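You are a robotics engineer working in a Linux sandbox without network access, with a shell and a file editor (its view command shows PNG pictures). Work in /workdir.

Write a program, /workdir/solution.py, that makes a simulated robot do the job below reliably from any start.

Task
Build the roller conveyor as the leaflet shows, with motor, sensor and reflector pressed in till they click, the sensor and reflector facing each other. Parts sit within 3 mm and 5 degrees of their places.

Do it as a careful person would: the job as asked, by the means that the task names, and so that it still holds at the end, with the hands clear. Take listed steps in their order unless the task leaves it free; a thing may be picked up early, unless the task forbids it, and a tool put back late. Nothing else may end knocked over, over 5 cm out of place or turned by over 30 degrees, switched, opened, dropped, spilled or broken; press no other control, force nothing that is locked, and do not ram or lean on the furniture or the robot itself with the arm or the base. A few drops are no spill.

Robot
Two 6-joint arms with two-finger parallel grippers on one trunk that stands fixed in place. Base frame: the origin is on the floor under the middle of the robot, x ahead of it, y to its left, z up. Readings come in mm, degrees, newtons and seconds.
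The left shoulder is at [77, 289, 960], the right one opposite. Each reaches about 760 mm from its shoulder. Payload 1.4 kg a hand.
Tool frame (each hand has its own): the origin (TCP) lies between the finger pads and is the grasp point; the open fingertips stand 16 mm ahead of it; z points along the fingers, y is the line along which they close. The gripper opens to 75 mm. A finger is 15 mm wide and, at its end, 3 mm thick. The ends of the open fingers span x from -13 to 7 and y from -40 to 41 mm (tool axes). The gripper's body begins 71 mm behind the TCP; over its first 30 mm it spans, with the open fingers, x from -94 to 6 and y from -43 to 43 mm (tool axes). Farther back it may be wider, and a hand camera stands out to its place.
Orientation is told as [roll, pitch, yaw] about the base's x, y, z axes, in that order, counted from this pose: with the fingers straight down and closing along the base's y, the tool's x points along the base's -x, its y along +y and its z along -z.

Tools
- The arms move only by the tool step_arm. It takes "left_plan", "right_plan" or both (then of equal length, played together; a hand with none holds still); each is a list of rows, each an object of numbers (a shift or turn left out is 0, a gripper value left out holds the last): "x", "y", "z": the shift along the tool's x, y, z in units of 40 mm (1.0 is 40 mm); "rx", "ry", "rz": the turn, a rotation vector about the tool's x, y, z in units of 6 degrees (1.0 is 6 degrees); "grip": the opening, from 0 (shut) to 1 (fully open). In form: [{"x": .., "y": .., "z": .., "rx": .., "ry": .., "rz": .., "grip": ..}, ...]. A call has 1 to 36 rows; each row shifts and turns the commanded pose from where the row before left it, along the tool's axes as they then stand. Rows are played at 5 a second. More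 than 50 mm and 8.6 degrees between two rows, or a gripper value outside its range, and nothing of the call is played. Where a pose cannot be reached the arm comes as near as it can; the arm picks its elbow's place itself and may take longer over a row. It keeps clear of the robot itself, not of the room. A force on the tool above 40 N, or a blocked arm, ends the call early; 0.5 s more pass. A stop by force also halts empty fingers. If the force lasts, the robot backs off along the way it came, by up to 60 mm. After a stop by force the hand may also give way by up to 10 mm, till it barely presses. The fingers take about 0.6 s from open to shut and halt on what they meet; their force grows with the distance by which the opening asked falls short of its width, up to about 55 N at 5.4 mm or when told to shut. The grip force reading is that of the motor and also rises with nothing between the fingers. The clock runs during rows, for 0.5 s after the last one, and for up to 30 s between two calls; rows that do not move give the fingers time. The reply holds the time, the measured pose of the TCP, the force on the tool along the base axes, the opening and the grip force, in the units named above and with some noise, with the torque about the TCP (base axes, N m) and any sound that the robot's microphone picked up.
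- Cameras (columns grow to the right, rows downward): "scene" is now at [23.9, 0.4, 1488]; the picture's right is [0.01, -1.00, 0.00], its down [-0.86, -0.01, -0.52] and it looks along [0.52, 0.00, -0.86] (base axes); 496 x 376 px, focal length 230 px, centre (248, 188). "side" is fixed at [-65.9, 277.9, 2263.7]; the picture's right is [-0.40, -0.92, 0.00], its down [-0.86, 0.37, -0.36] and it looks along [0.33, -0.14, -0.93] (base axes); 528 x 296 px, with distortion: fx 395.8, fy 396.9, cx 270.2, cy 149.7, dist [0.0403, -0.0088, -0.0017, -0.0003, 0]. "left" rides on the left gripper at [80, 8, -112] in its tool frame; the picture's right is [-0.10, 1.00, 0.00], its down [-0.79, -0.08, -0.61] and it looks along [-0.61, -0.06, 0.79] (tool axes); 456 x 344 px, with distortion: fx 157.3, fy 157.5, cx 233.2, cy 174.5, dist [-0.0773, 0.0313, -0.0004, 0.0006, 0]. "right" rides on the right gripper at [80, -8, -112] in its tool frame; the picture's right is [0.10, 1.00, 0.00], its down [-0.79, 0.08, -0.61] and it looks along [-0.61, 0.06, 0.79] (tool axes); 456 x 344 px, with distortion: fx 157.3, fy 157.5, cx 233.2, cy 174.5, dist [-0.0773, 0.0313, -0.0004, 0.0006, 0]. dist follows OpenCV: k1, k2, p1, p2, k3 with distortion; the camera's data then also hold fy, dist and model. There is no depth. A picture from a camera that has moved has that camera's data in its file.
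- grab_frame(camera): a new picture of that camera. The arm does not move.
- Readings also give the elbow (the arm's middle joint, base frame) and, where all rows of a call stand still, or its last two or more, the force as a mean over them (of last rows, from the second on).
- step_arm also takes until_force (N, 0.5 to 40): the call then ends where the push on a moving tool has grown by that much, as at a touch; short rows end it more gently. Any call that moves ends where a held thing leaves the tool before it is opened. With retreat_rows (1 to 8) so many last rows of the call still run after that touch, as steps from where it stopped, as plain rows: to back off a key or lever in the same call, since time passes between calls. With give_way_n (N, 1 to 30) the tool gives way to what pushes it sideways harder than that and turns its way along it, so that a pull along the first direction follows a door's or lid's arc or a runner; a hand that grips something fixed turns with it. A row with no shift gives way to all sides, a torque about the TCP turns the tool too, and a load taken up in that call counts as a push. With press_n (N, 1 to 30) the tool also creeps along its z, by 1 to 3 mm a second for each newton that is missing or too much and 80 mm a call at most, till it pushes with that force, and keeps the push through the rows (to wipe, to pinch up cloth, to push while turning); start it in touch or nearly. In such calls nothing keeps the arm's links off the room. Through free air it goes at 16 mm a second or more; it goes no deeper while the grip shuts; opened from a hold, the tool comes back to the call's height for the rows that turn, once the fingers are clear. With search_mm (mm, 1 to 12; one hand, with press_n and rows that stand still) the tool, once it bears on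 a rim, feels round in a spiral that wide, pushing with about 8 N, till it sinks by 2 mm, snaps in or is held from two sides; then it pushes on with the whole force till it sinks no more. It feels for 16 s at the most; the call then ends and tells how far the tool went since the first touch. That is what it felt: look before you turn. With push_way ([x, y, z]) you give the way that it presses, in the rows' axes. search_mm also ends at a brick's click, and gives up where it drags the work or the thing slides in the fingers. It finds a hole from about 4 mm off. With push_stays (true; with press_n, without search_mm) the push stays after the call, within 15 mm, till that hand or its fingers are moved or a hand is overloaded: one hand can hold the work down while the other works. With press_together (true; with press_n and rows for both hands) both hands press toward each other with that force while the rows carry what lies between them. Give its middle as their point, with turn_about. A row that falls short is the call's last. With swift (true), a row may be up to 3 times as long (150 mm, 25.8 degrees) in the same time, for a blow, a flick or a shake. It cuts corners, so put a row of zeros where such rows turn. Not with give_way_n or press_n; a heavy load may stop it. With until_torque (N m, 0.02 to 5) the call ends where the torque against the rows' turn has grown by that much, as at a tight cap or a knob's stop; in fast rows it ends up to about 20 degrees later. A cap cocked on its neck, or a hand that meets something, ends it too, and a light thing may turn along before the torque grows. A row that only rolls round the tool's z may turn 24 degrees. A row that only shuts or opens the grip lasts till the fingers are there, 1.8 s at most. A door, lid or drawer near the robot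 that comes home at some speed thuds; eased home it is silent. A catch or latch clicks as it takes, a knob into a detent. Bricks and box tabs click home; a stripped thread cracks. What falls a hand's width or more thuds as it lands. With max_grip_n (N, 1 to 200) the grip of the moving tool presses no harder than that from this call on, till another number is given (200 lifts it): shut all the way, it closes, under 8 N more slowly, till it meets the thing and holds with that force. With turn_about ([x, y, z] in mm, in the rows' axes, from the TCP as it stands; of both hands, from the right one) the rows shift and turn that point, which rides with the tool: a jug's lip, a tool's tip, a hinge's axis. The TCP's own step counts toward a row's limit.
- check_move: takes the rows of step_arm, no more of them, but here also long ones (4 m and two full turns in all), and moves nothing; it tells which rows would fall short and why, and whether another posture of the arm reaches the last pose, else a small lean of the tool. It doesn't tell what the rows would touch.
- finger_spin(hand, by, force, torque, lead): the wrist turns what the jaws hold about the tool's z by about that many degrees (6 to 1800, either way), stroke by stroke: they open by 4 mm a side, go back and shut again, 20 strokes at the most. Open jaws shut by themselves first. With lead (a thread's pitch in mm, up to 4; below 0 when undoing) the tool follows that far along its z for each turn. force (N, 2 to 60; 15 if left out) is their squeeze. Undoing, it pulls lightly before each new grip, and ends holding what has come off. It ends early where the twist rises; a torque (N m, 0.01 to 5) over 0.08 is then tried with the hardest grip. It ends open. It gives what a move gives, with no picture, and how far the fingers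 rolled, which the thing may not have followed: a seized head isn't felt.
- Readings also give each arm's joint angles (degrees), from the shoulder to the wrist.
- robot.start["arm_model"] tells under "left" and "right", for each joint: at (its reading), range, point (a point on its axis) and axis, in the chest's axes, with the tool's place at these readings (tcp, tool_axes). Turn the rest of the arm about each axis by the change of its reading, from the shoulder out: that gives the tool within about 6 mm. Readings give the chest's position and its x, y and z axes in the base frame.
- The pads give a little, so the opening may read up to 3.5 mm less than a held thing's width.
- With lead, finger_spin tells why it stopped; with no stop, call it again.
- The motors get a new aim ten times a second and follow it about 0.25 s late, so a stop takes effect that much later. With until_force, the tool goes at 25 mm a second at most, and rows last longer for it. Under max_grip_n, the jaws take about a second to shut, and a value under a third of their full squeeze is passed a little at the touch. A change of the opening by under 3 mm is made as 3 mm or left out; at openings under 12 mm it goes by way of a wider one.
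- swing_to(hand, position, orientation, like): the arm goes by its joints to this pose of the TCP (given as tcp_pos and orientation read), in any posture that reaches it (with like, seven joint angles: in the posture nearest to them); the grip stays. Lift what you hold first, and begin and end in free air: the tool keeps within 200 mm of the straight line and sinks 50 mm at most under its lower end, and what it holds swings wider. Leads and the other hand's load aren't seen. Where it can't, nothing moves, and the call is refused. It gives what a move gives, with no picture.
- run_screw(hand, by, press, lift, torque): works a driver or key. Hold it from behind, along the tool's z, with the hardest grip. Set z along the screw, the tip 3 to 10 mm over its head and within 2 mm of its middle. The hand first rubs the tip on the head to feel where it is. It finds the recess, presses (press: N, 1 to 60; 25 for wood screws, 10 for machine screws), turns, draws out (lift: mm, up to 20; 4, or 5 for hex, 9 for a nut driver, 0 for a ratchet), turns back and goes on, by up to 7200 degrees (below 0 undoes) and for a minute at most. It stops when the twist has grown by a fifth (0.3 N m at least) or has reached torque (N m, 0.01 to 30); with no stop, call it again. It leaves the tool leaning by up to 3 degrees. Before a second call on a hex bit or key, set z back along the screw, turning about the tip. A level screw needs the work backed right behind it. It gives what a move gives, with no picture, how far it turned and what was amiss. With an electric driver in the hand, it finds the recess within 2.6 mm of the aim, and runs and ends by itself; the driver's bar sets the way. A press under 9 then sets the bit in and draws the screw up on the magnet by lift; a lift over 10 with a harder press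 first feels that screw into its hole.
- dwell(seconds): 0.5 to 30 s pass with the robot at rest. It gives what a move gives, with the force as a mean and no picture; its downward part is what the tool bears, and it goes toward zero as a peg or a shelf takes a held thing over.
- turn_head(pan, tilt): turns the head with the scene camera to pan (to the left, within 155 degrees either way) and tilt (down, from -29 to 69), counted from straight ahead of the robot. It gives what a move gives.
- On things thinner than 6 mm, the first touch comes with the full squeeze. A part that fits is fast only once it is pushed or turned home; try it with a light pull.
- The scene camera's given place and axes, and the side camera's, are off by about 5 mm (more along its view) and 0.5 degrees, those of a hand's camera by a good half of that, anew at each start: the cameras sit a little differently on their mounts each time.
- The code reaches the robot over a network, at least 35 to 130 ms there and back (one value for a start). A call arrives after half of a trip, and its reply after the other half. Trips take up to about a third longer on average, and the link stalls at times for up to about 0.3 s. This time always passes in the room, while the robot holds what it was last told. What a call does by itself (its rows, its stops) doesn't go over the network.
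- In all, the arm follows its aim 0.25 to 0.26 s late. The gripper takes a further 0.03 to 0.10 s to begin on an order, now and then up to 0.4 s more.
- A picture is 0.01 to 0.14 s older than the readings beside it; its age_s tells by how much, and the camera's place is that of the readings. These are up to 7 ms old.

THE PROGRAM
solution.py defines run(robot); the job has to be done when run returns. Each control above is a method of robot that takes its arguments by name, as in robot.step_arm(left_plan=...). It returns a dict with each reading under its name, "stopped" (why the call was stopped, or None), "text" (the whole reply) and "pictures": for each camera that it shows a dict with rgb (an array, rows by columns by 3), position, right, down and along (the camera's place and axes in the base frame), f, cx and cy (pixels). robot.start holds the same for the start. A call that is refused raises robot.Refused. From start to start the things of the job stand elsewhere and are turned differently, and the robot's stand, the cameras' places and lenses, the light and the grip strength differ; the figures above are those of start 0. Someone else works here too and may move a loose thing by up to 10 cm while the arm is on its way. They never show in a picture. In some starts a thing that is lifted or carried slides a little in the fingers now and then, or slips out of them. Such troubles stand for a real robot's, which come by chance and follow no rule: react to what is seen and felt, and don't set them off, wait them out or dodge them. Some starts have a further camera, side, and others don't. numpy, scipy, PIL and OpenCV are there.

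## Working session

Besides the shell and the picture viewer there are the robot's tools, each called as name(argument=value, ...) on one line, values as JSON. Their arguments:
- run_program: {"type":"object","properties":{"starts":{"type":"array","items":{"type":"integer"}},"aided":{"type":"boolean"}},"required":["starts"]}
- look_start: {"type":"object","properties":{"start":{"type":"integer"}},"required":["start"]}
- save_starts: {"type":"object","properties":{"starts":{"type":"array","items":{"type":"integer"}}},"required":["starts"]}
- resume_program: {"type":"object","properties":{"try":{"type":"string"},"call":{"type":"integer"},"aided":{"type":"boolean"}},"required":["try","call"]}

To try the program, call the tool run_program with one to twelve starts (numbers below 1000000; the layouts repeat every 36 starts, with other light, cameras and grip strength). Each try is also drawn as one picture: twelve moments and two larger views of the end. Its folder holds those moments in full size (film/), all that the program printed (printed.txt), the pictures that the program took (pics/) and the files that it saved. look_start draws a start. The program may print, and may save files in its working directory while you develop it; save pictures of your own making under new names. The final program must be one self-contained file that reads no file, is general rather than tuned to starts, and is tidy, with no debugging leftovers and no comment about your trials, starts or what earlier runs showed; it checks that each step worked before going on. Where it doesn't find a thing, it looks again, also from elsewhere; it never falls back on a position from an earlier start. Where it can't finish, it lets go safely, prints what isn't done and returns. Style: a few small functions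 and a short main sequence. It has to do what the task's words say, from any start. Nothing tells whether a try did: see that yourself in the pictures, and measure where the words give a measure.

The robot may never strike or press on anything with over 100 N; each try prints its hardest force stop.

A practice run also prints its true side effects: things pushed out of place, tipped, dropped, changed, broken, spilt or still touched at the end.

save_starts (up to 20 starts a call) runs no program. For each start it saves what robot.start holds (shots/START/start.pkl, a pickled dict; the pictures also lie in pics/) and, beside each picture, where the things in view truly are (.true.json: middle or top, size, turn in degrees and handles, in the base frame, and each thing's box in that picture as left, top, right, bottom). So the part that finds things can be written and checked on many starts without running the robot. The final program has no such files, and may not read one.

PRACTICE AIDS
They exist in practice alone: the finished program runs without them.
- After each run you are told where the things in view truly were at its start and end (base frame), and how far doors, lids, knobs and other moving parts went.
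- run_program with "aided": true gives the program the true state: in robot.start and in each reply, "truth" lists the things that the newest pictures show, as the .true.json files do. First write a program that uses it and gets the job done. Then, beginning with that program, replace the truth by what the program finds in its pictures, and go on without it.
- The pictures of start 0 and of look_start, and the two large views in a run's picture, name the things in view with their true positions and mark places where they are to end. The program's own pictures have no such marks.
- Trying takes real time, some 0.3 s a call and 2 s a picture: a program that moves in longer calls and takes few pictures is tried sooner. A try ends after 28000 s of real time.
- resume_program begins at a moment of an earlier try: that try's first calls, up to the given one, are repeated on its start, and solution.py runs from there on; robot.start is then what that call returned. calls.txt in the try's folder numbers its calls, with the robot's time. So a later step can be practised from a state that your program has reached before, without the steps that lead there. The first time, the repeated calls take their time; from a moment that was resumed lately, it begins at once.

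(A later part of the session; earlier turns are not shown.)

```bash
cd /workdir; cat src/p8_cell.py
```

```text
# ---------------------------------------------------------------- keeping track of the table

STOCK = {BED: 1, LEAFLET: 1, RAIL: 2, CRADLE: 1, STAND: 1, STOP: 1, SENSOR: 1, REFLECTOR: 1, FRAME: 2,
         DRIVE_ROLLER: 1, ROLLER: 4, MOTOR: 1}


AROUND = np.array([[-130], [130]])       # how far from its old place a thing is looked for first


class Cell:
    """The arms, and all that is known to lie on the table."""

    def __init__(self, robot):
        self.robot, self.rim, self.mishaps, self.shaken = robot, None, 0, False
        self.arms = [Arm(robot, side) for side in ('left', 'right')]
        self.arms[0].partner, self.arms[1].partner = self.arms[::-1]
        self.things, self.lost = [Thing(MOUNT, MOUNT_POSE)], []
        self.refuted = []         # things that seemed to be there, but were not
        self.put_off = set()      # kinds that have been searched for in vain, and are not needed yet

    @property
    def bed(self):
        return next(t for t in self.things if t.kind is BED)

    @property
    def assembly(self):
        return [t for t in self.things if t.kind is BED or t.fitted]

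    def besides(self, *things):
        return [t for t in self.things if t not in things]

    def loose(self, kind):
        return [t for t in self.things if t.kind is kind and not t.fitted]

    def lacking(self):
        return [kind for kind in STOCK if kind not in self.put_off and sum(t.kind is kind for t in self.things) < STOCK[kind]]

    def lose(self, thing):
        self.things, self.lost = self.besides(thing), self.lost + [thing] * (self.mishaps > 0 or thing.score > 0.6)
        self.put_off.discard(thing.kind)

    def nearest(self, point):
        return self.arms[int(point[1] < 0)]

    def use(self, arm=None):
        """Park every arm but this one."""
        for other in self.arms:
            if other is not arm and not other.parked:
                other.travel(other.rest_pose(), self.things)
        return arm

    def look(self, arm):
        view = arm.look()
        balance(view, arm.table)
        return view

    def look_at(self, arm, points, distance, swivel=0, part=None):
        """Look at some points with this arm or else the other, and measure what shows. Return the view, if there is one."""
        for arm in arm, arm.partner:
            pose, cost = viewpoint(arm, points, distance, self.things, self.besides(part), swivel + (0, 35, -35)[self.mishaps % 3])
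            if np.isfinite(cost):
                self.use(arm).travel(pose, self.things, 75)
                view = self.look(arm)
                self.rim = table_rim(view, self.rim)
                self.refresh(view, part)
                return view

    def overview(self, pan=0):
        self.use()
        self.robot.turn_head(pan=pan, tilt=60)
        view = View(self.robot.grab_frame(camera='scene')['pictures']['scene'])
        balance(view, table_colour([view]))
        self.rim = table_rim(view) if self.rim is None else self.rim
        return view

    def gather(self, views, demands, kinds=STOCK):
        """Add the lacking things that the views show, the clearest first. Return where others might lie."""
        hunches = {}
        for demand, kind in itertools.product(demands, kinds):
            while kind in self.lacking():
                others = self.things + [t for t in self.refuted if t.kind is kind]
                thing, score = hunches[kind] = find(views, kind, WORK_AREA, self.rim, others)
                note('find', kind.name, demand, score, thing.middle, truth=thing)  #dbg
                if score < demand:
                    break
                self.things.append(thing)
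        return [thing.middle for thing, score in hunches.values() if 0.35 < score < demands[-1]]

    def blind_spots(self, views):
        """Points over the free table, the one that the views have shown least first."""
        points = grid(WORK_AREA + [(40, 80), (-60, -80)], 15, TABLE + 15).reshape(-1, 3)
        points = points[clearance(np.c_[points, np.zeros(len(points))][:, None], rivals(ROLLER, self.things), 0) > 10]
        seen = sum(unhidden(v, points, self.things) * (v.f[0] / norm(points - v.pose[:3, 3], axis=1)) ** 2 for v in views)
        near = np.exp(-(norm(points[:, None, :2] - points[None, :, :2], axis=2) / 30) ** 2)
        return points[np.argsort(-near @ (1 / (seen + 0.03)))]

    def confirm(self, thing):
        """Look at a thing from up to three sides, and strike it out if it does not show. Return the views."""
        views = []
        for swivel, reach in (0, 270), (40, 170 + thing.kind.shape.radius / 2), (-40, 170 + thing.kind.shape.radius / 2):
            if thing in self.things and not thing.sure:
                views += filter(None, [self.look_at(self.nearest(thing.middle), thing.spots(), reach, swivel, thing)])
                note('spot', thing.middle, thing.kind.name, len(views))  #dbg
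        if views and not thing.sure and thing in self.things:
            self.lose(thing)
        self.refuted += [thing] * (thing not in self.things)
        thing.belief = 1
        return views

    def seek(self, kind, spot):
        """Look from several sides for a part that has fallen near a spot."""
        arm, points = self.nearest(spot), np.c_[circle(*spot[:2], 70, 8), np.full(8, TABLE + 40)]
        views = list(filter(None, [self.look_at(arm, points, 260, swivel) for swivel in (-55, 0, 55)]))
        for view in views:
            view.grounds = ['table', 'slate']
        others = self.things + [t for t in self.refuted if t.failed]
        thing, score = find_fallen(views, kind, spot[:2] + AROUND, self.rim, others) if views else (None, 0)
        note('seek', kind.name, score, truth=thing, seek=(views, kind, spot, self))  #dbg
        if score > 0.55:
            thing.belief, thing.score = 1, score
            self.things.append(thing)

    def complete(self, wanted):
        """Search the table, from ever new viewpoints, till every thing has been found and seen from near by."""
        views, tried, hunches = [], [], []
        for thing in self.loose(wanted):
            if len(thing.failed) > max(2, 10 * thing.score - 4):
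                self.lose(thing)
                self.refuted.append(thing)
        if not self.loose(wanted):
            self.put_off.discard(wanted)
        while len(tried) < 24:
            while self.lost:
                thing = self.lost.pop()
                if thing.kind in self.lacking():
                    self.seek(thing.kind, thing.middle)
            if self.lacking() and not views:
                views = [self.overview()]
                hunches = self.gather(views, (0.8, 0.65))
            unsure = max((t for t in self.things if not t.sure), key=lambda t: t.pose[1, 3], default=None)
            if unsure:
                spot, fresh = unsure.middle, self.confirm(unsure)
            elif not self.lacking():
                break
            else:
                spot = next(p for p in [*hunches, *self.blind_spots(views)] if all(norm(p - other) > 70 for other in tried))
                points = spot + np.c_[circle(0, 0, 25, 8), np.zeros(8)]
                fresh = list(filter(None, [self.look_at(self.nearest(spot), points, 270, (0, 40, -40)[len(tried) % 3])]))
                note('spot', spot, None, len(fresh))  #dbg
            tried.append(spot)
            if views and fresh:
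                views += fresh
                self.gather(views[-1:], (0.7,))
                hunches = self.gather([views[0], views[-1]], (0.7, 0.55))
        self.make_do(wanted)

    def make_do(self, wanted):
        """For what a search has not found, go by what showed faintly, or look whether it has fallen onto the bed."""
        faint = [t for t in self.refuted if t.kind is wanted and t.score > 0.35 and not t.failed]
        if faint and not self.loose(wanted):
            self.things.append(max(faint, key=lambda t: t.score))
            self.refuted.remove(self.things[-1])
        for kind in self.lacking():
            if self.mishaps and kind not in HOLDERS:
                self.seek(kind, self.bed.middle)
        self.put_off.update(self.lacking())
        if not self.loose(wanted):
            self.refuted = []
            raise Trouble(f'no {wanted.name} is to be found')

    def doubt_holders(self, part=None):
        """A wooden holder may have been moved along with the part on it."""
        for holder in self.besides(part):
            if holder.kind in HOLDERS and (part is None or lies_on(holder, part.middle)):
                holder.belief = 0

    def refresh(self, view, part):
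        """Measure a part, and the things that a view shows well. Those that have gone are looked for nearby."""
        for thing in sorted(self.besides(*self.assembly), key=lambda t: t is not part):
            kind, others = thing.kind, self.besides(thing)
            shown = unhidden(view, apply(thing.pose, kind.shape.points[::4]), others).mean()
            far = norm(thing.middle - view.pose[:3, 3]) > 300 + kind.shape.radius
            if thing is not part and (kind in (MOUNT, LEAFLET) or far or shown < 0.7):
                continue
            found, score = (scan if thing is part else examine)(view, kind, thing.pose, others)
            if score < 0.6:
                nearby = find([view], kind, thing.middle[:2] + AROUND, self.rim, others)
                found, score = nearby if nearby[1] > max(score + 0.15, 0.6) else (found, score)
            note('refresh', kind.name, shown, score, distance(kind, thing.pose, found.pose), truth=found)  #dbg
            if distance(kind, thing.pose, found.pose) > 20:
                thing.votes = 0.0
                self.doubt_holders(thing)
            thing.score = max(thing.score, score)
            thing.belief = 1 if score > (0.44 if kind in (FRAME, ROLLER) else 0.58) else thing.belief - 3.3 * max(0.4 - score, 0)
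            thing.pose = found.pose if score > 0.4 else thing.pose
            if thing is part and score < 0.25:
                self.lose(thing)
            elif thing is part and score > 0.4:
                orient(view, part, others)

    def follow_bed(self):
        """If the bed has been moved, move all that is fitted along with it and return True."""
        view, assembly, before = self.overview(), self.assembly, self.bed.pose
        found, score = find([view], BED, before[:2, 3] + AROUND, self.rim, self.besides(*assembly))
        note('follow', score, distance(BED, before, found.pose), truth=found)  #dbg
        if score < 0.55 or distance(BED, before, found.pose) < 7:
            return False
        for thing in assembly:
            thing.pose = found.pose @ inv(before) @ thing.pose
        return True


def get_to_know(cell):
    """Find the things from above, calibrate both arms on the bed, and search for what is still lacking."""
    for arm in cell.arms:
        arm.swing(arm.model.solve(arm.rest_pose()))
    for pan in (0, 15, -15):
        if set(cell.lacking()) & {BED, LEAFLET, SENSOR, REFLECTOR}:
            view = cell.overview(pan)
            cell.gather([view], (0.5,), (BED, LEAFLET))
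            cell.gather([view], (0.8, 0.65))
    if set(cell.lacking()) & {BED, LEAFLET}:
        raise Trouble('the bed and the leaflet are not both in sight')
    for _ in range(3):
        learnt = [learn_arm(cell.use(arm), cell.bed, cell.things) for arm in cell.arms]
        cell.things[0].pose = cell.arms[0].chain.place @ inv(cell.arms[0].model.place) @ MOUNT_POSE
        if not cell.follow_bed() and all(learnt):
            return
    raise Trouble("the hands' cameras do not find the bed")
```

```bash
cd /workdir; sed -n 1,330p src/p9_work.py
```

```text
# ---------------------------------------------------------------- handling the parts

Step = namedtuple('Step', 'kind seat entries tilt')      # entries: the heights over its seat at which a part may catch
STEPS = ([Step(MOTOR, flat(-80, 0, 0, 90), [4.6], 9)]
         + [Step(FRAME, flat(0, 46, 0, 0), [34, 12.6], 0), Step(FRAME, flat(0, -46, 0, 180), [12.6], 0)]
         + [Step(ROLLER if x > -80 else DRIVE_ROLLER, flat(x, 0, 45, 90), [24.3, 15], 8) for x in SLOTS]
         + [Step(RAIL, flat(0, y, 58.1, 0), [11.5], 0) for y in (46, -46)]
         + [Step(STOP, flat(106, 0, 26.3, 90), [32, 17], 8),
            Step(SENSOR, flat(40, -88, 0, 90), [12.2], 7), Step(REFLECTOR, flat(40, 88, 0, -90), [12.2], 7)])
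HOVER = 50                               # the height over its seat at which a part is clear of all
CLICKING = MOTOR, *POSTS
ATTEMPTS = 4
AWKWARD = 24                             # a grasp that costs more is worth some preparation


def seats_of(cell, step):
    """The poses in which a part is at home. Those that rest on the frames follow the frames' play."""
    seat = cell.bed.pose @ step.seat
    plays = [untwist(inv(seat) @ t.pose @ inv(cell.bed.pose @ t.seat) @ seat) for t in cell.assembly
             if t.kind is FRAME and step.seat[2, 3] > 0 and abs(t.seat[1, 3] - step.seat[1, 3]) < 50]
    if plays:
        seat = seat @ twist(np.mean(plays, 0) * [1, 1, 0, 0, 0, 1])
    rolls = LEANS if step.kind in ROLLERS else [0]
    return np.array([seat @ turn('z', 180 * half) @ turn('x', roll) for half in {0, step.kind.half_turn} for roll in rolls])


def plan_for(cell, part, step):
    return Plan(cell, part, seats_of(cell, step), step.entries[0] + 8)


def hover_over(arm, tool, least, opening, things):
    """Travel to the lowest pose over this one that leaves room all round."""
    poses = np.array([arm.over(tool, height) for height in np.linspace(least, 160, 5)])
    room = arm.room(arm.joints_for(poses), opening, things)
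    arm.travel(poses[np.minimum(room, 12).argmax()], things, None if arm.load else opening)


def lower(arm, tool, height, bend=None):
    """Move straight to a height over a tool pose."""
    arm.glide([arm.over(tool, h) for h in np.linspace(arm.pose[2, 3] - tool[2, 3], height, 4)[1:]], bend)


def side_places(cell, part, wanted):
    """Places on the table for a part that is in the way, and how much each would still be in the way of these parts."""
    places = free_places(part, cell.besides(part), cell.rim)
    apart = np.min([norm(places[:, :3, 3] - t.middle, axis=1) for t in wanted] + [np.full(len(places), 240)], 0)
    return places, (240 - apart) / 5


def make_room(cell, plan, take):
    """If a part is awkward to get at, see whether a neighbour had better be moved first. Return a part and its grasp."""
    options = [(take.cost, plan.part, take)]
    for other in cell.besides(plan.part, *cell.assembly):
        if take.cost > AWKWARD and other.kind in STOCK and other.kind.grips is not None and norm(other.middle - plan.part.middle) < 250:
            eased = plan.take(other).cost + 4 + 8 * (other.kind in POSTS)
            if eased < take.cost:
                places, cost = side_places(cell, other, [plan.part])
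                after = put_costs(cell.arms, other.kind, places, cell.besides(other)) + cost[:, None, None]
                removal = best_take(cell.arms, other, after.min(0, initial=np.inf), cell.besides(other))
                options.append((eased + removal.cost / 2, other, removal))
    note('room', [o[0] for o in options], [o[1].kind.name for o in options])  #dbg
    return min(options, key=lambda option: option[0])[1:]


def choose(cell, step):
    """Take a close look at the handiest part for a step, and plan what to grasp and how."""
    parts = cell.loose(step.kind)
    parts = [t for t in parts if lies_on(cell.bed, t.middle)] or parts
    seated = plan_for(cell, parts[0], step).seated
    takes = [best_take(cell.arms, t, np.minimum(seated, REGRASP + 3), cell.besides(t)) for t in parts]
    part, take = min(zip(parts, takes), key=lambda pair: pair[1].cost)
    cell.look_at(take.arm, part.spots(), 170 + part.kind.shape.radius / 2, 0, part)
    cell.complete(step.kind)
    if part not in cell.things:
        raise Trouble(f'the {part.kind.name} is not where it was')
    plan = plan_for(cell, part, step)
    part, take = make_room(cell, plan, plan.take())
    note('take', part.kind.name, take.cost, take.arm.side, take.grasp, take.opening)  #dbg
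    return part, take


def close_in(cell, arm, part, take):
    """Bring the open fingers round a part, looking as the hand comes down."""
    expected, planned = part.pose, inv(part.pose) @ take.tool
    hover_over(arm, take.tool, 65, take.opening, cell.things)
    views = [cell.look(arm)]
    cell.refresh(views[0], part)
    if not part.sure or norm(apply(part.pose, part.kind.shape.corners) - apply(expected, part.kind.shape.corners), axis=1).max() > 22:
        raise Trouble(f'the {part.kind.name} is not where it was')
    for height in (30, 0):
        tool = part.pose @ planned
        lower(arm, tool, height)
        if gap(arm.pose, arm.over(tool, height))[0] > 22:
            raise Trouble(f'something is in the way to the {part.kind.name}')
        arm.settle(arm.over(tool, height), 2.2)
        views.append(cell.look(arm))
        for some in (views[-1:], views):
            found = fit(some, [part], shift(*part.middle), (3, 3, 2, 0.5, 0.5, 3), COARSE[2:], cell.besides(part), wary=len(some) > 1)
            note('close', height, found.quality, found.size, untwist(shift(*-part.middle) @ found.motion @ shift(*part.middle)), view=(views[-1], [part]) if len(some) == 1 else None)  #dbg
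            if found.quality < max(0.35 - 0.05 * len(part.failed), 0.2):
                raise Trouble(f'the {part.kind.name} is not where it was')
        part.pose = found.motion @ part.pose
    if orient(views[-1], part, cell.besides(part)):
        raise Trouble(f'the {part.kind.name} lies another way round')
    tool = part.pose @ planned
    arm.settle(tool, 2)
    return tool


def pick(cell, part, take):
    """Grasp a part, lift it, and see how it sits in the fingers."""
    part.failed.append(take.grasp)
    if take.tool is None:
        raise Trouble(f'no way to grasp the {part.kind.name}')
    arm, kind = cell.use(take.arm), part.kind
    tool = close_in(cell, arm, part, take)
    for attempt in range(3):
        slack = untwist(inv(arm.pose) @ tool) * [1, 0, 1, 0, 1, 0]
        arm.grip(0)
        note('gripped', arm.width, kind.widths[take.grasp], arm.miss(tool, tool[:3, 3]))  #dbg
        if -5 < arm.width - kind.widths[take.grasp] < 2:
            break
        arm.grip(take.opening)
        if attempt or norm(untwist(inv(tool) @ part.pose @ kind.grips[take.grasp])[3:]) < 0.1:
            arm.settle(shift(z=3 * attempt + 3) @ tool, 1.5)
    else:
        raise Trouble(f'the {kind.name} is not in the fingers as it should be')
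    arm.grasp, part.score = part.failed.pop(), np.inf
    cell.things.remove(part)
    arm.load, arm.hold = part, twist(slack) @ inv(kind.grips[take.grasp])
    arm.rise(45)
    sight_load(arm, [cell.look(arm)], cell.things, 1.5)
    return arm


def refit(views, part, starts, frame, leeway, others):
    """Fit a part from several poses, the likeliest first. Leave it in the best, and return that fit's quality."""
    options = []
    for part.pose in starts:
        found = fit(views, [part], frame, leeway, COARSE[1:] + FINE[-1:], others, wary=True)
        part.pose = found.motion @ part.pose
        support = np.mean([colour_support(view, part, others) for view in views])
        options.append((found.quality + support - 0.09 * bool(options), found.quality, part.pose))
    _, quality, part.pose = max(options, key=lambda option: option[0])
    part.option = int(np.argmax([o[0] for o in options]))  #dbg
    return quality


def sight_load(arm, views, others, sideways, tool=None):
    """Measure how the part sits between the pads, where it may have slid down or swung round."""
    tool, part = arm.pose if tool is None else tool, arm.load
    frame = tool @ shift(z=PAD) @ turn('y', np.degrees(np.arctan2(-tool[2, 0], -tool[2, 2])))
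    local, radius = inv(frame) @ tool @ arm.hold, part.kind.shape.radius
    slides = [*shift(z=np.arange(0, min(np.ptp(apply(local, part.kind.shape.corners)[:, 2]) / 2.5, 25), 4)),
              *turn('y', np.array([-450, 450]) / radius), *[shift(x) for x in (-10, 10, -20, 20) if abs(x) < radius / 5]]
    quality = refit(views, part, frame @ slides @ local, frame, (sideways, 0.7, 3, 0.7, 3, 0.7), others)
    note('load', quality, part.option, untwist(inv(frame) @ part.pose @ inv(local)), arm.width, view=(views[0], [part]))  #dbg
    if quality < 0.25:
        raise Trouble(f'the {part.kind.name} does not show in the fingers')
    arm.hold = inv(tool) @ part.pose


def release(arm):
    arm.relax()
    arm.grip(opened(arm.width + 1.5, 4))
    arm.rise(50)


def let_go(cell, arm):
    cell.things.append(arm.load)
    arm.load = None
    release(arm)


def set_down(cell, arm, place):
    """Lower the held part onto the table till it touches, and let go."""
    hover_over(arm, place @ inv(arm.hold), 35, arm.width, cell.things)
    sight_load(arm, [cell.look(arm)], cell.things, 0.3)
    tool = place @ inv(arm.hold)
    lower(arm, tool, 6)
    arm.settle(shift(z=5) @ tool, 2, (40, 40, 50))
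    for depth in (2, 6, 10):
        lower(arm, tool, -depth, 0)
        note('down', depth, arm.miss(tool, tool[:3, 3]))  #dbg
        if arm.pose[2, 3] > tool[2, 3] - depth + 3:
            break
    arm.load.pose = rested(arm.load.kind, place, [])
    let_go(cell, arm)


def putting(cell, arm, places):
    """The cost of letting go at these poses of the held part, or a little above them if the fingers stand out under it."""
    return np.min([effort(arm, shift(z=3 + drop) @ places @ inv(arm.hold), opened(arm.width, 4), cell.things, 0) + 2 * drop
                   for drop in (0, 6, 13)], 0)


def put_aside(cell, arm, wanted=()):
    """Set the held part down where it is not in the way of the wanted ones."""
    places, cost = side_places(cell, arm.load, wanted)
    cost += putting(cell, arm, places)
    if not np.isfinite(cost).any():
        raise Trouble(f'no way to put the {arm.load.kind.name} down')
    set_down(cell, cell.use(arm), places[cost.argmin()])


def hand_over(cell, arm, plan):
    """Pass the held part to the other hand, which comes at it along its fingers."""
    part, other = arm.load, arm.partner
    pose, grasp = plan.meeting(arm)
    arm.travel(pose @ inv(arm.hold), cell.things)
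    part.pose, grip = arm.held, part.kind.grips[grasp]
    other.travel(part.pose @ grip @ shift(z=-60), cell.things + [part], 50)
    for back in (25, 0):
        view = cell.look(other)
        quality = refit([view], part, [part.pose, *part.pose @ turn('x', [-10, 10])], part.pose @ grip, (6, 6, 6, 3, 3, 3), cell.things)
        note('offered', quality, untwist(inv(arm.held) @ part.pose), view=(view, [part]))  #dbg
        if quality < 0.25:
            raise Trouble(f'the {part.kind.name} does not show in the fingers')
        other.glide([part.pose @ grip @ shift(z=-back)])
        other.settle(part.pose @ grip @ shift(z=-back), 2.5)
    other.grip(0)
    note('taken', other.width)  #dbg
    if abs(other.width - part.kind.widths[grasp]) > 3:
        giver, other, opening = other, arm, 50
    else:
        giver, opening = arm, opened(arm.width, 12)
        other.load, other.grasp, other.hold, arm.load = part, grasp, inv(grip), None
    giver.grip(opening)
    giver.glide(giver.pose @ shift(z=-np.array([20, 40, 60])))
    sight_load(cell.use(other), [cell.look(other)], cell.things, 4)


def watch(cell, arm, seat, slant):
    """Bring the other arm's camera to see the held part over its seat from the side. Return the arms that see it."""
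    tools = shift(z=np.array([30, 10, 80])) @ seat @ inv(arm.hold)
    postures = [arm.joints, *np.where(np.isnan(arm.chain.solve(tools)), arm.joints, arm.chain.solve(tools))]
    part = Thing(arm.load.kind, tools[0] @ arm.hold)
    sight, things = part.middle - (tools[0] @ arm.mount)[:3, 3], [*cell.things, Thing(part.kind, arm.held)]
    for margin in (40, 20):
        pose, cost = viewpoint(arm.partner, part.spots(24), 215, things + [arm.body(postures, margin)],
                               cell.things + [arm.body(postures[1:2])], slant=slant, across=sight / norm(sight))
        eye = part.middle - (pose @ arm.partner.mount)[:3, 3]  #dbg
        note('watch', cost, norm(eye), np.degrees(np.arccos(eye @ sight / norm(eye) / norm(sight))))  #dbg
        with contextlib.suppress(Trouble):
            if np.isfinite(cost):
                arm.partner.travel(pose, things, 75)
                return [arm, arm.partner]
    return [arm]


def sight_assembly(cell, arm, part):
    """A view that is set right by the assembly in it, and the motion from the arm's world to the true one."""
    view, assembly = cell.look(arm), cell.assembly
    found = fit([view], assembly, shift(*part.middle), (4, 4, 4, 1, 1, 1), COARSE[1:], [part, *cell.besides(part, *assembly)])
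    note('view', found.quality, found.size, untwist(shift(*-part.middle) @ found.motion @ shift(*part.middle)))  #dbg
    if found.quality < 0.4:
        raise Trouble('the bed is not where it was')
    view.pose = inv(found.motion) @ view.pose
    return view, inv(found.motion)


def measure_play(cell, views, part):
    """Find how the frames stand and lean within the play of their pins."""
    for frame in [t for t in cell.assembly if t.kind is FRAME]:
        frame.pose = seat = cell.bed.pose @ frame.seat
        frame.pose = fit(views, [frame], seat, (1, 1, 0.1, 1, 0.1, 0.5), FINE, [part, *cell.besides(part, frame)]).motion @ seat


class Fitting:
    """Puts the part that an arm holds into one of a step's seats."""

    def __init__(self, cell, arm, step, index):
        self.cell, self.arm, self.step, self.index = cell, arm, step, index
        self.part, self.seat, self.arms = arm.load, seats_of(cell, step)[index], [arm]
        self.attempt, arm.clicked = 0, False

    def locate(self):
        """Measure where the seat lies for this arm."""
        self.part.pose = self.arm.held
        view, motion = sight_assembly(self.cell, self.arm, self.part)
        self.seat = inv(motion) @ seats_of(self.cell, self.step)[self.index]
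        note('bed', self.offset(), view=(view, [Thing(self.part.kind, motion @ self.arm.held)] + self.cell.assembly))  #dbg
        return view, motion

    def views(self):
        view, motion = self.locate()
        return [view] + [sight_assembly(self.cell, other, self.part)[0] for other in self.arms[1:]], motion

    def sight(self):
        """Measure the seat, and with both cameras the part in the fingers."""
        views, motion = self.views()
        measure_play(self.cell, views, self.part)
        sight_load(self.arm, views, self.cell.things, 3 if len(views) > 1 else 0.3, motion @ self.arm.pose)
        self.seat = inv(motion) @ seats_of(self.cell, self.step)[self.index]
        note('both', self.offset(), view=(views[-1], [self.part] + self.cell.assembly))  #dbg

    def offset(self):  #dbg
        return untwist(inv(self.seat) @ self.arm.held)  #dbg
  #dbg
    def heights(self):
        """How far the part's corners are above their places."""
        corners = self.part.kind.shape.corners
        return apply(self.arm.held, corners)[:, 2] - apply(self.seat, corners)[:, 2]

    def dip(self, offset, entry, room):
        """Hold the part at an offset with some room over an entry, so that the shoulder alone swings it in, and do that."""
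        arm, length = self.arm, self.part.kind.shape.corners[:, 0].max()
        for round_ in range(8):
            goal = shift(z=entry) @ self.seat @ offset
            joints, point = arm.joints_for(goal @ inv(arm.hold)), goal[:3, 3]
            way = arm.chain.levers(joints, point)[1, :3]
            over = arm.chain.pose(joints + SHOULDER * np.degrees(room / way[2]))
            if gap(arm.pose, over)[0] > 10:
                lower(arm, over, 0)
            elif not arm.nudge(over, point, 0.7 + 0.1 * round_, np.maximum(np.array([0.25, 0.25, 0.6]) * length, 15), way):
                break
            (self.sight if self.attempt % 2 and round_ == 0 else self.locate)()
        note('aimed', arm.miss(over, point), way / way[2], round_)  #dbg
        arm.dip(self.heights().mean() - entry + 6, point)
        note('dipped', entry, self.offset())  #dbg

    def passed(self, entry):
        return self.heights().max() < entry - 2.5

    def easiest(self, offsets, entry, gains=0):
        """Which of some offsets over an entry suits the arm best; on later tries, the next best."""
        tools = shift(z=entry) @ self.seat @ offsets @ inv(self.arm.hold)
        cost = effort(self.arm, tools, self.arm.width, self.cell.things, 0) - gains
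```

```bash
cd /workdir; sed -n 331,660p src/p9_work.py
```

```text
        note('easiest', cost)  #dbg
        return np.argsort(cost)[self.part.tries % max(1, (cost < cost.min() + 12).sum())]

    def lean_in(self, entry):
        """Dip one end of the part between the frames, slide it up to the frame at that end, and level it."""
        arm, roll, ends = self.arm, inv(flat(*self.seat[:3, 3], yaw_of(self.seat))) @ self.seat, np.array([[1], [-1]])
        offsets = inv(roll) @ shift(ends * [-4, 3.3, 2]) @ turn('y', ends * [1, 1, 0] * self.step.tilt) @ roll
        start, *onward = offsets[self.easiest(offsets[:, 0], entry)]
        self.dip(start, entry + 6, 8)
        for offset, height in zip(onward, (entry - 1, entry - 8)):
            arm.glide([shift(z=height) @ self.seat @ offset @ inv(arm.hold)], 0, 0.5)
            note('leant', self.offset())  #dbg
        if not self.passed(entry - 1):
            arm.dip(5, self.seat[:3, 3])

    def drop_in(self):
        """Lower the part into its seat, on later tries a little aside."""
        arm, entries, turns = self.arm, self.step.entries, self.part.tries
        aside = np.array([np.cos(2.4 * turns), np.sin(2.4 * turns)]) * 0.7 * np.sqrt(turns // 2)
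        for above, entry in zip([99] + entries, entries):
            if self.step.tilt and entry == entries[0]:
                self.lean_in(entry)
                self.locate()
                along = (inv(self.seat) @ arm.held)[0, 3]
                aside[0] = along - np.clip(along, -1, 1)
            elif not self.passed(entry):
                self.dip(shift(*aside), entry, min(above - entry - 4, 8))
                self.locate()
            if not self.passed(entry):
                arm.rub(4)
                self.locate()
                note('rubbed', entry, self.offset())  #dbg
            if not self.passed(entry):
                return False
        for force in (3, 3, 6, 8):
            if force == 3 or self.heights().mean() > 2.5:
                arm.push(arm.pressing((0, 0, -force)))
        self.centre()
        felt = self.heights()
        self.sight()
        heights = np.maximum(felt, self.heights())
        note('seated', felt.mean(), felt.max(), self.heights().mean(), self.heights().max())  #dbg
        return heights.mean() < 0.4 * entries[-1] and heights.max() < 0.6 * entries[-1]

    def centre(self):
        """Shift the seated part to the middle of its play. A frame that leans under it is stood up that way."""
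        arm, home = self.arm, self.cell.bed.pose @ self.step.seat
        for round_ in range(4):
            views, motion = self.views()
            self.part.pose = home @ shift(*(inv(home) @ motion @ arm.held)[:2, 3])
            found = fit(views, [self.part], home, (3, 1, 0.5, 0.1, 0.3, 0.5), FINE, self.cell.things)
            off = (inv(home) @ found.motion @ self.part.pose)[:2, 3]
            note('centre', (inv(home) @ self.part.pose)[:2, 3], off, found.quality)  #dbg
            off *= np.abs(off) > (1.2, 2.2)
            if round_ == 3 or not off.any():
                return
            arm.relax()
            arm.nudge(shift(*[0, 0, 0.5] - home[:3, :2] @ off) @ arm.pose, home[:3, 3], 0, (30, 30, 30))

    def slide_in(self):
        """Set the part's foot down with a corner in its socket, slide it into that corner, and stand it up."""
        arm, entry, corners = self.arm, self.step.entries[0], np.array([45, 135, 225, 315])
        offsets = turn('z', corners) @ shift(-6.5 if self.part.kind is MOTOR else -4) @ turn('y', self.step.tilt) @ turn('z', -corners)
        ways = (self.seat @ turn('z', corners))[:, :3, 0]
        best = self.easiest(offsets, entry, ways @ (self.seat[:3, 3] - arm.chain.base) / 125)
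        self.dip(offsets[best], entry, 8)
        self.slide(ways[best])
        if norm(self.aside()) > 7:
            return False
        upright = untwist(inv(arm.held) @ shift(*arm.held[:3, 3] - self.seat[:3, 3]) @ self.seat)
        arm.glide([arm.held @ twist(share * upright) @ inv(arm.hold) for share in (0.33, 0.67, 1)],
                  arm.pressing(ways[best] - [0, 0, 3]), 0.8)
        note('upright', self.offset())  #dbg
        arm.push(arm.pressing((0, 0, -4)))
        self.locate()
        if self.heights().mean() > 0.6 * entry:
            arm.rub(4)
            self.locate()
        note('sunk', self.heights().min(), self.heights().max())  #dbg
        return self.heights().mean() < 2.5 + 0.3 * entry + self.attempt / 2 and norm(self.aside()) < 7

    def aside(self):
        return (self.arm.held - self.seat)[:3, 3] * [1, 1, 0]

    def slide(self, way):
        """Slide the tilted part on the rim, towards the corner that lies this way, till it sinks."""
        arm, height = self.arm, self.heights().mean()
        for force in (1, 2, 3):
            heading = (3 * way - self.aside()) / norm(3 * way - self.aside())
            arm.glide([shift(*heading * mm) @ arm.pose for mm in (2, 4, 6)], arm.pressing(force * heading - [0, 0, 2.5]))
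            note('slid', force, self.offset())  #dbg
            if self.aside() @ way > (-1.5 if self.heights().mean() < height - 2 else 1.5):
                return

    def press(self, point, *forces):
        """Press down with a point that rides with the tool, ever harder, till there is a click."""
        self.arms = [self.cell.use(self.arm)]
        for force in forces:
            with contextlib.suppress(Trouble):
                if not self.arm.clicked:
                    self.arm.push(self.arm.bend(np.array([0, 0, -force]), point))
                    note('press', force, self.offset())  #dbg

    def poke(self):
        """Press on the top of the part, which has been let go, with the shut fingers."""
        arm, tips = self.arm, np.array([1, 0, 16.0])
        top = (self.seat @ shift(z=self.part.kind.shape.corners[:, 2].max()))[:3, 3]
        tool = shift(*top - (arm.pose @ shift(*tips))[:3, 3]) @ arm.pose
        arm.grip(0)
        lower(arm, tool, 9)
        arm.settle(shift(z=8) @ tool, 1.5)
        arm.dip(9, top)
        self.press(tips, 15, 21, 27)
        arm.relax()
        arm.rise(45)

    def insert(self):
        """Get the part in. Where it stays on a rim, lift it, look anew and try again."""
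        arm = self.arm
        hover_over(arm, self.seat @ inv(arm.hold), HOVER, arm.width, self.cell.things)
        for self.attempt in range(ATTEMPTS):
            self.arms = watch(self.cell, arm, self.seat, (50, 20, 70)[self.attempt % 3])
            self.sight()
            if self.slide_in() if self.part.kind in CLICKING else self.drop_in():
                return
            self.part.tries += 1
            arm.relax()
            arm.rise(HOVER - self.heights().mean())
        self.part.failed.append(arm.grasp)
        raise Trouble(f'the {self.part.kind.name} does not go in')

    def check(self):
        """Measure the part that has been let go against the bed, and count it as fitted if it is at home."""
        cell, part, lift = self.cell, self.part, self.step.entries[-1]
        part.pose = seat = seats_of(cell, self.step)[0]
        part.seat, views = inv(cell.bed.pose) @ seat, []
        for arm in self.arms:
            with contextlib.suppress(Trouble):
                views.append(sight_assembly(cell, arm, part)[0])
        slope = np.degrees(lift / part.kind.shape.corners[:, 0].max()) / 2
        starts = [seat, *shift(z=lift / 2) @ seat @ turn('y', [-slope, slope])]
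        quality = refit(views, part, starts, seat, (2, 2, 2, 2, 2, 2), cell.besides(part)) if views else 1
        part.fitted = self.arm.clicked if part.kind in CLICKING else quality > 0.3 and distance(part.kind, part.pose, seat) < 7
        note('check', part.fitted, quality, getattr(part, 'option', 0), untwist(inv(seat) @ part.pose), view=(views[-1], [part] + cell.assembly) if views else None)  #dbg
        if part.fitted:
            part.pose = seat


def deliver(cell, arm, step):
    """Take the held part to its seat, or to a place on the table from which a better grasp leads there."""
    part, plan = arm.load, plan_for(cell, arm.load, step)
    direct = plan.seating(arm, inv(arm.hold), opened(arm.width, 4), 0) + 5 * part.failed.count(arm.grasp)
    cell.use(arm)
    if direct.min() > REGRASP:
        places, onward, _ = plan.detours
        indirect = onward + putting(cell, arm, places)
        note('detour', direct.min(), indirect.min(initial=999))  #dbg
        if (indirect < direct.min()).any():
            part.failed.append(arm.grasp)
            return set_down(cell, arm, places[indirect.argmin()])
    if np.isinf(direct.min()) and part.kind.falls:
        return hand_over(cell, arm, plan)
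    if np.isinf(direct.min()):
        raise Trouble(f'no way to put the {part.kind.name} down')
    fitting = Fitting(cell, arm, step, direct.argmin())
    part.failed.append(arm.grasp)
    fitting.insert()
    if part.kind in CLICKING:
        fitting.press(arm.hold[:3, 3], 12, 18)
    let_go(cell, arm)
    if part.kind in CLICKING and not arm.clicked:
        fitting.poke()
    fitting.check()


def take_hold(cell, take, thing):
    """Shut the fingers on a thing of the assembly. Return where that arm found the grasp."""
    arm = cell.use(take.arm)
    hover_over(arm, take.tool, 45, take.opening, cell.things)
    for height in (20, 0):
        tool = inv(sight_assembly(cell, arm, thing)[1]) @ take.tool
        lower(arm, tool, height)
        arm.settle(arm.over(tool, height), 2)
    arm.grip(0)
    return tool


def sight_slots(cell, parts):
    """Measure from near by how far some parts that lie in the frames' slots have slid to a side."""
    points, axis = np.concatenate([t.spots() for t in parts]), cell.bed.pose[:3, 1]
    options = [(*viewpoint(arm, points, 165, cell.things, cell.besides(*parts), across=axis), arm) for arm in cell.arms]
    pose, cost, arm = min(options, key=lambda option: option[1] + 2 * option[2].parked)
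    if np.isfinite(cost):
        cell.use(arm).travel(pose, cell.things, 75)
        view = sight_assembly(cell, arm, parts[-1])[0]
        for part in parts:
            part.pose = fit([view], [part], part.pose, (9, 0.5, 0.3, 0.1, 0.2, 0.3), FINE[1:], cell.besides(part)).motion @ part.pose
    offsets = [(t.middle - cell.bed.middle) @ axis for t in parts]
    note('slots', cost, offsets, view=(view, [parts[-1]] + cell.assembly) if np.isfinite(cost) else None)  #dbg
    return np.array(offsets)


def true_up(cell, kinds):
    """Shift the fitted parts of these kinds that lie too far to a side back to the middle."""
    parts = [t for t in cell.assembly if t.kind in kinds]
    for _ in range(4):
        offsets = sight_slots(cell, parts)
        part, offset = max(zip(parts, offsets), key=lambda pair: abs(pair[1]))
        if abs(offset) < 1.7:
            return
        take = best_take(cell.arms, part, (0, 0), cell.besides(part), give(LEANS if part.kind in ROLLERS else [0]))
        note('true', offset, take.cost, take.arm.side, take.grasp, take.opening)  #dbg
        if take.cost > AWKWARD:
            return
        arm, back = take.arm, shift(*-np.clip(offset, -2.4, 2.4) * cell.bed.pose[:3, 1])
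        take_hold(cell, take, part)
        arm.relax()
        goal = shift(z=0.5) @ back @ sight_assembly(cell, arm, part)[1] @ arm.pose
        for within in (0, 0.9, 1.2):
            arm.nudge(inv(sight_assembly(cell, arm, part)[1]) @ goal, part.middle, within, (30, 30, 30))
        part.pose = back @ part.pose
        release(arm)


def draw_nearer(cell, step):
    """If a seat lies at the end of the arms' reach, drag the bed a little nearer by one of its sockets."""
    bed, ways = cell.bed, shift(*np.r_[[(0, 0)], circle(0, 0, 28, 12)].T)
    upright = np.abs(step.kind.grips[:, 2, 1]) < 0.1
    tools = ways[:, None, None] @ seats_of(cell, step)[:, None] @ step.kind.grips[upright]
    cost = np.min([np.minimum(strain(arm.chain, arm.chain.solve(tools)) + step.kind.costs[upright], 40)
                   + norm(tools[..., :3, 3] - arm.chain.base, axis=-1) / 200 for arm in cell.arms], (0, 2, 3))
    cost[1:][clearance(moved(ways[1:] @ bed.pose, BED.balls), cell.besides(*cell.assembly), 0) < 15] = np.inf
    if cost[0] < 7 or cost.argmin() == 0:
        return
    way = ways[cost.argmin(), :3, 3]
    crosswise = 20 * (1 + (bed.pose @ BED.grips)[:, :3, 2] @ way / norm(way))      # the wrist bends under such a pull
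    take = best_take(cell.arms, bed, (crosswise, crosswise), cell.besides(bed))
    note('draw', cost, take.cost, way)  #dbg
    if take.tool is not None:
        arm, tool = take.arm, take_hold(cell, take, bed)
        for force in range(0, 22, 3):
            if abs(arm.width - BED.widths[0]) < 4 and (arm.pose - tool)[:3, 3] @ way < 0.8 * way @ way:
                arm.glide([shift(*way) @ tool], arm.bend(force * (0.8 * way / norm(way) + [0, 0, 0.6]), np.zeros(3)))
                note('drawn', force, arm.width, (arm.pose - tool)[:3, 3])  #dbg
        release(arm)
        cell.follow_bed()


def recover(cell):
    """After a mishap: get the hands up, keep in them only what is really there, and see where the bed is."""
    for arm in cell.arms:
        if arm.load:
            arm.load.pose = arm.held
        if arm.pose[2, 3] < TABLE + 130:
            arm.bias, arm.lost = np.zeros(6), True
            arm.relax()
            if not arm.load and arm.width < 70:
                arm.grip(opened(arm.width, 5))
            arm.rise(60)
        if arm.load:
            arm.grip(0)
        if arm.load and arm.width < 1.5:
            cell.lose(arm.load)
            arm.load = None
    cell.follow_bed()
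    cell.doubt_holders()
    cell.shaken = False


def advance(cell, step):
    """Get a part for this step, unless a hand holds one, and take it one stage on."""
    arm = next((arm for arm in cell.arms if arm.load), None)
    if not arm:
        cell.complete(step.kind)
        draw_nearer(cell, step)
        arm = pick(cell, *choose(cell, step))
    if arm.load.kind is step.kind:
        deliver(cell, arm, step)
    else:
        put_aside(cell, arm, cell.loose(step.kind))


def install(cell, step):
    """Work at a step, and over its mishaps, till its part is in its place."""
    goal = len(cell.assembly) + 1
    for _ in range(14):
        try:
            if cell.shaken:
                recover(cell)
            if len(cell.assembly) < goal:
                advance(cell, step)
            if len(cell.assembly) == goal:
                for kinds in ROLLERS, [STOP]:
                    if step.kind in kinds:
                        true_up(cell, kinds)
                return
        except Trouble as trouble:
            print('trying again:', trouble)
            note('TROUBLE', trouble)  #dbg
            cell.mishaps, cell.shaken = cell.mishaps + 1, True
    if len(cell.assembly) < goal:
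        raise Trouble(f'the {step.kind.name} is not in its place')


def put_away(cell):
    """Set down whatever is still in a hand, and park the arms."""
    for arm in [arm for arm in cell.arms if arm.load] * 3:
        with contextlib.suppress(Trouble):
            recover(cell)
            if arm.load:
                put_aside(cell, arm)
    for arm in cell.arms * 2:
        with contextlib.suppress(Trouble):
            cell.use(arm)


def run(robot):
    cell = Cell(robot)
    try:
        get_to_know(cell)
        for step in STEPS:
            install(cell, step)
        print('the conveyor is built')
    except Trouble as trouble:
        print('not finished:', trouble)
    put_away(cell)
```

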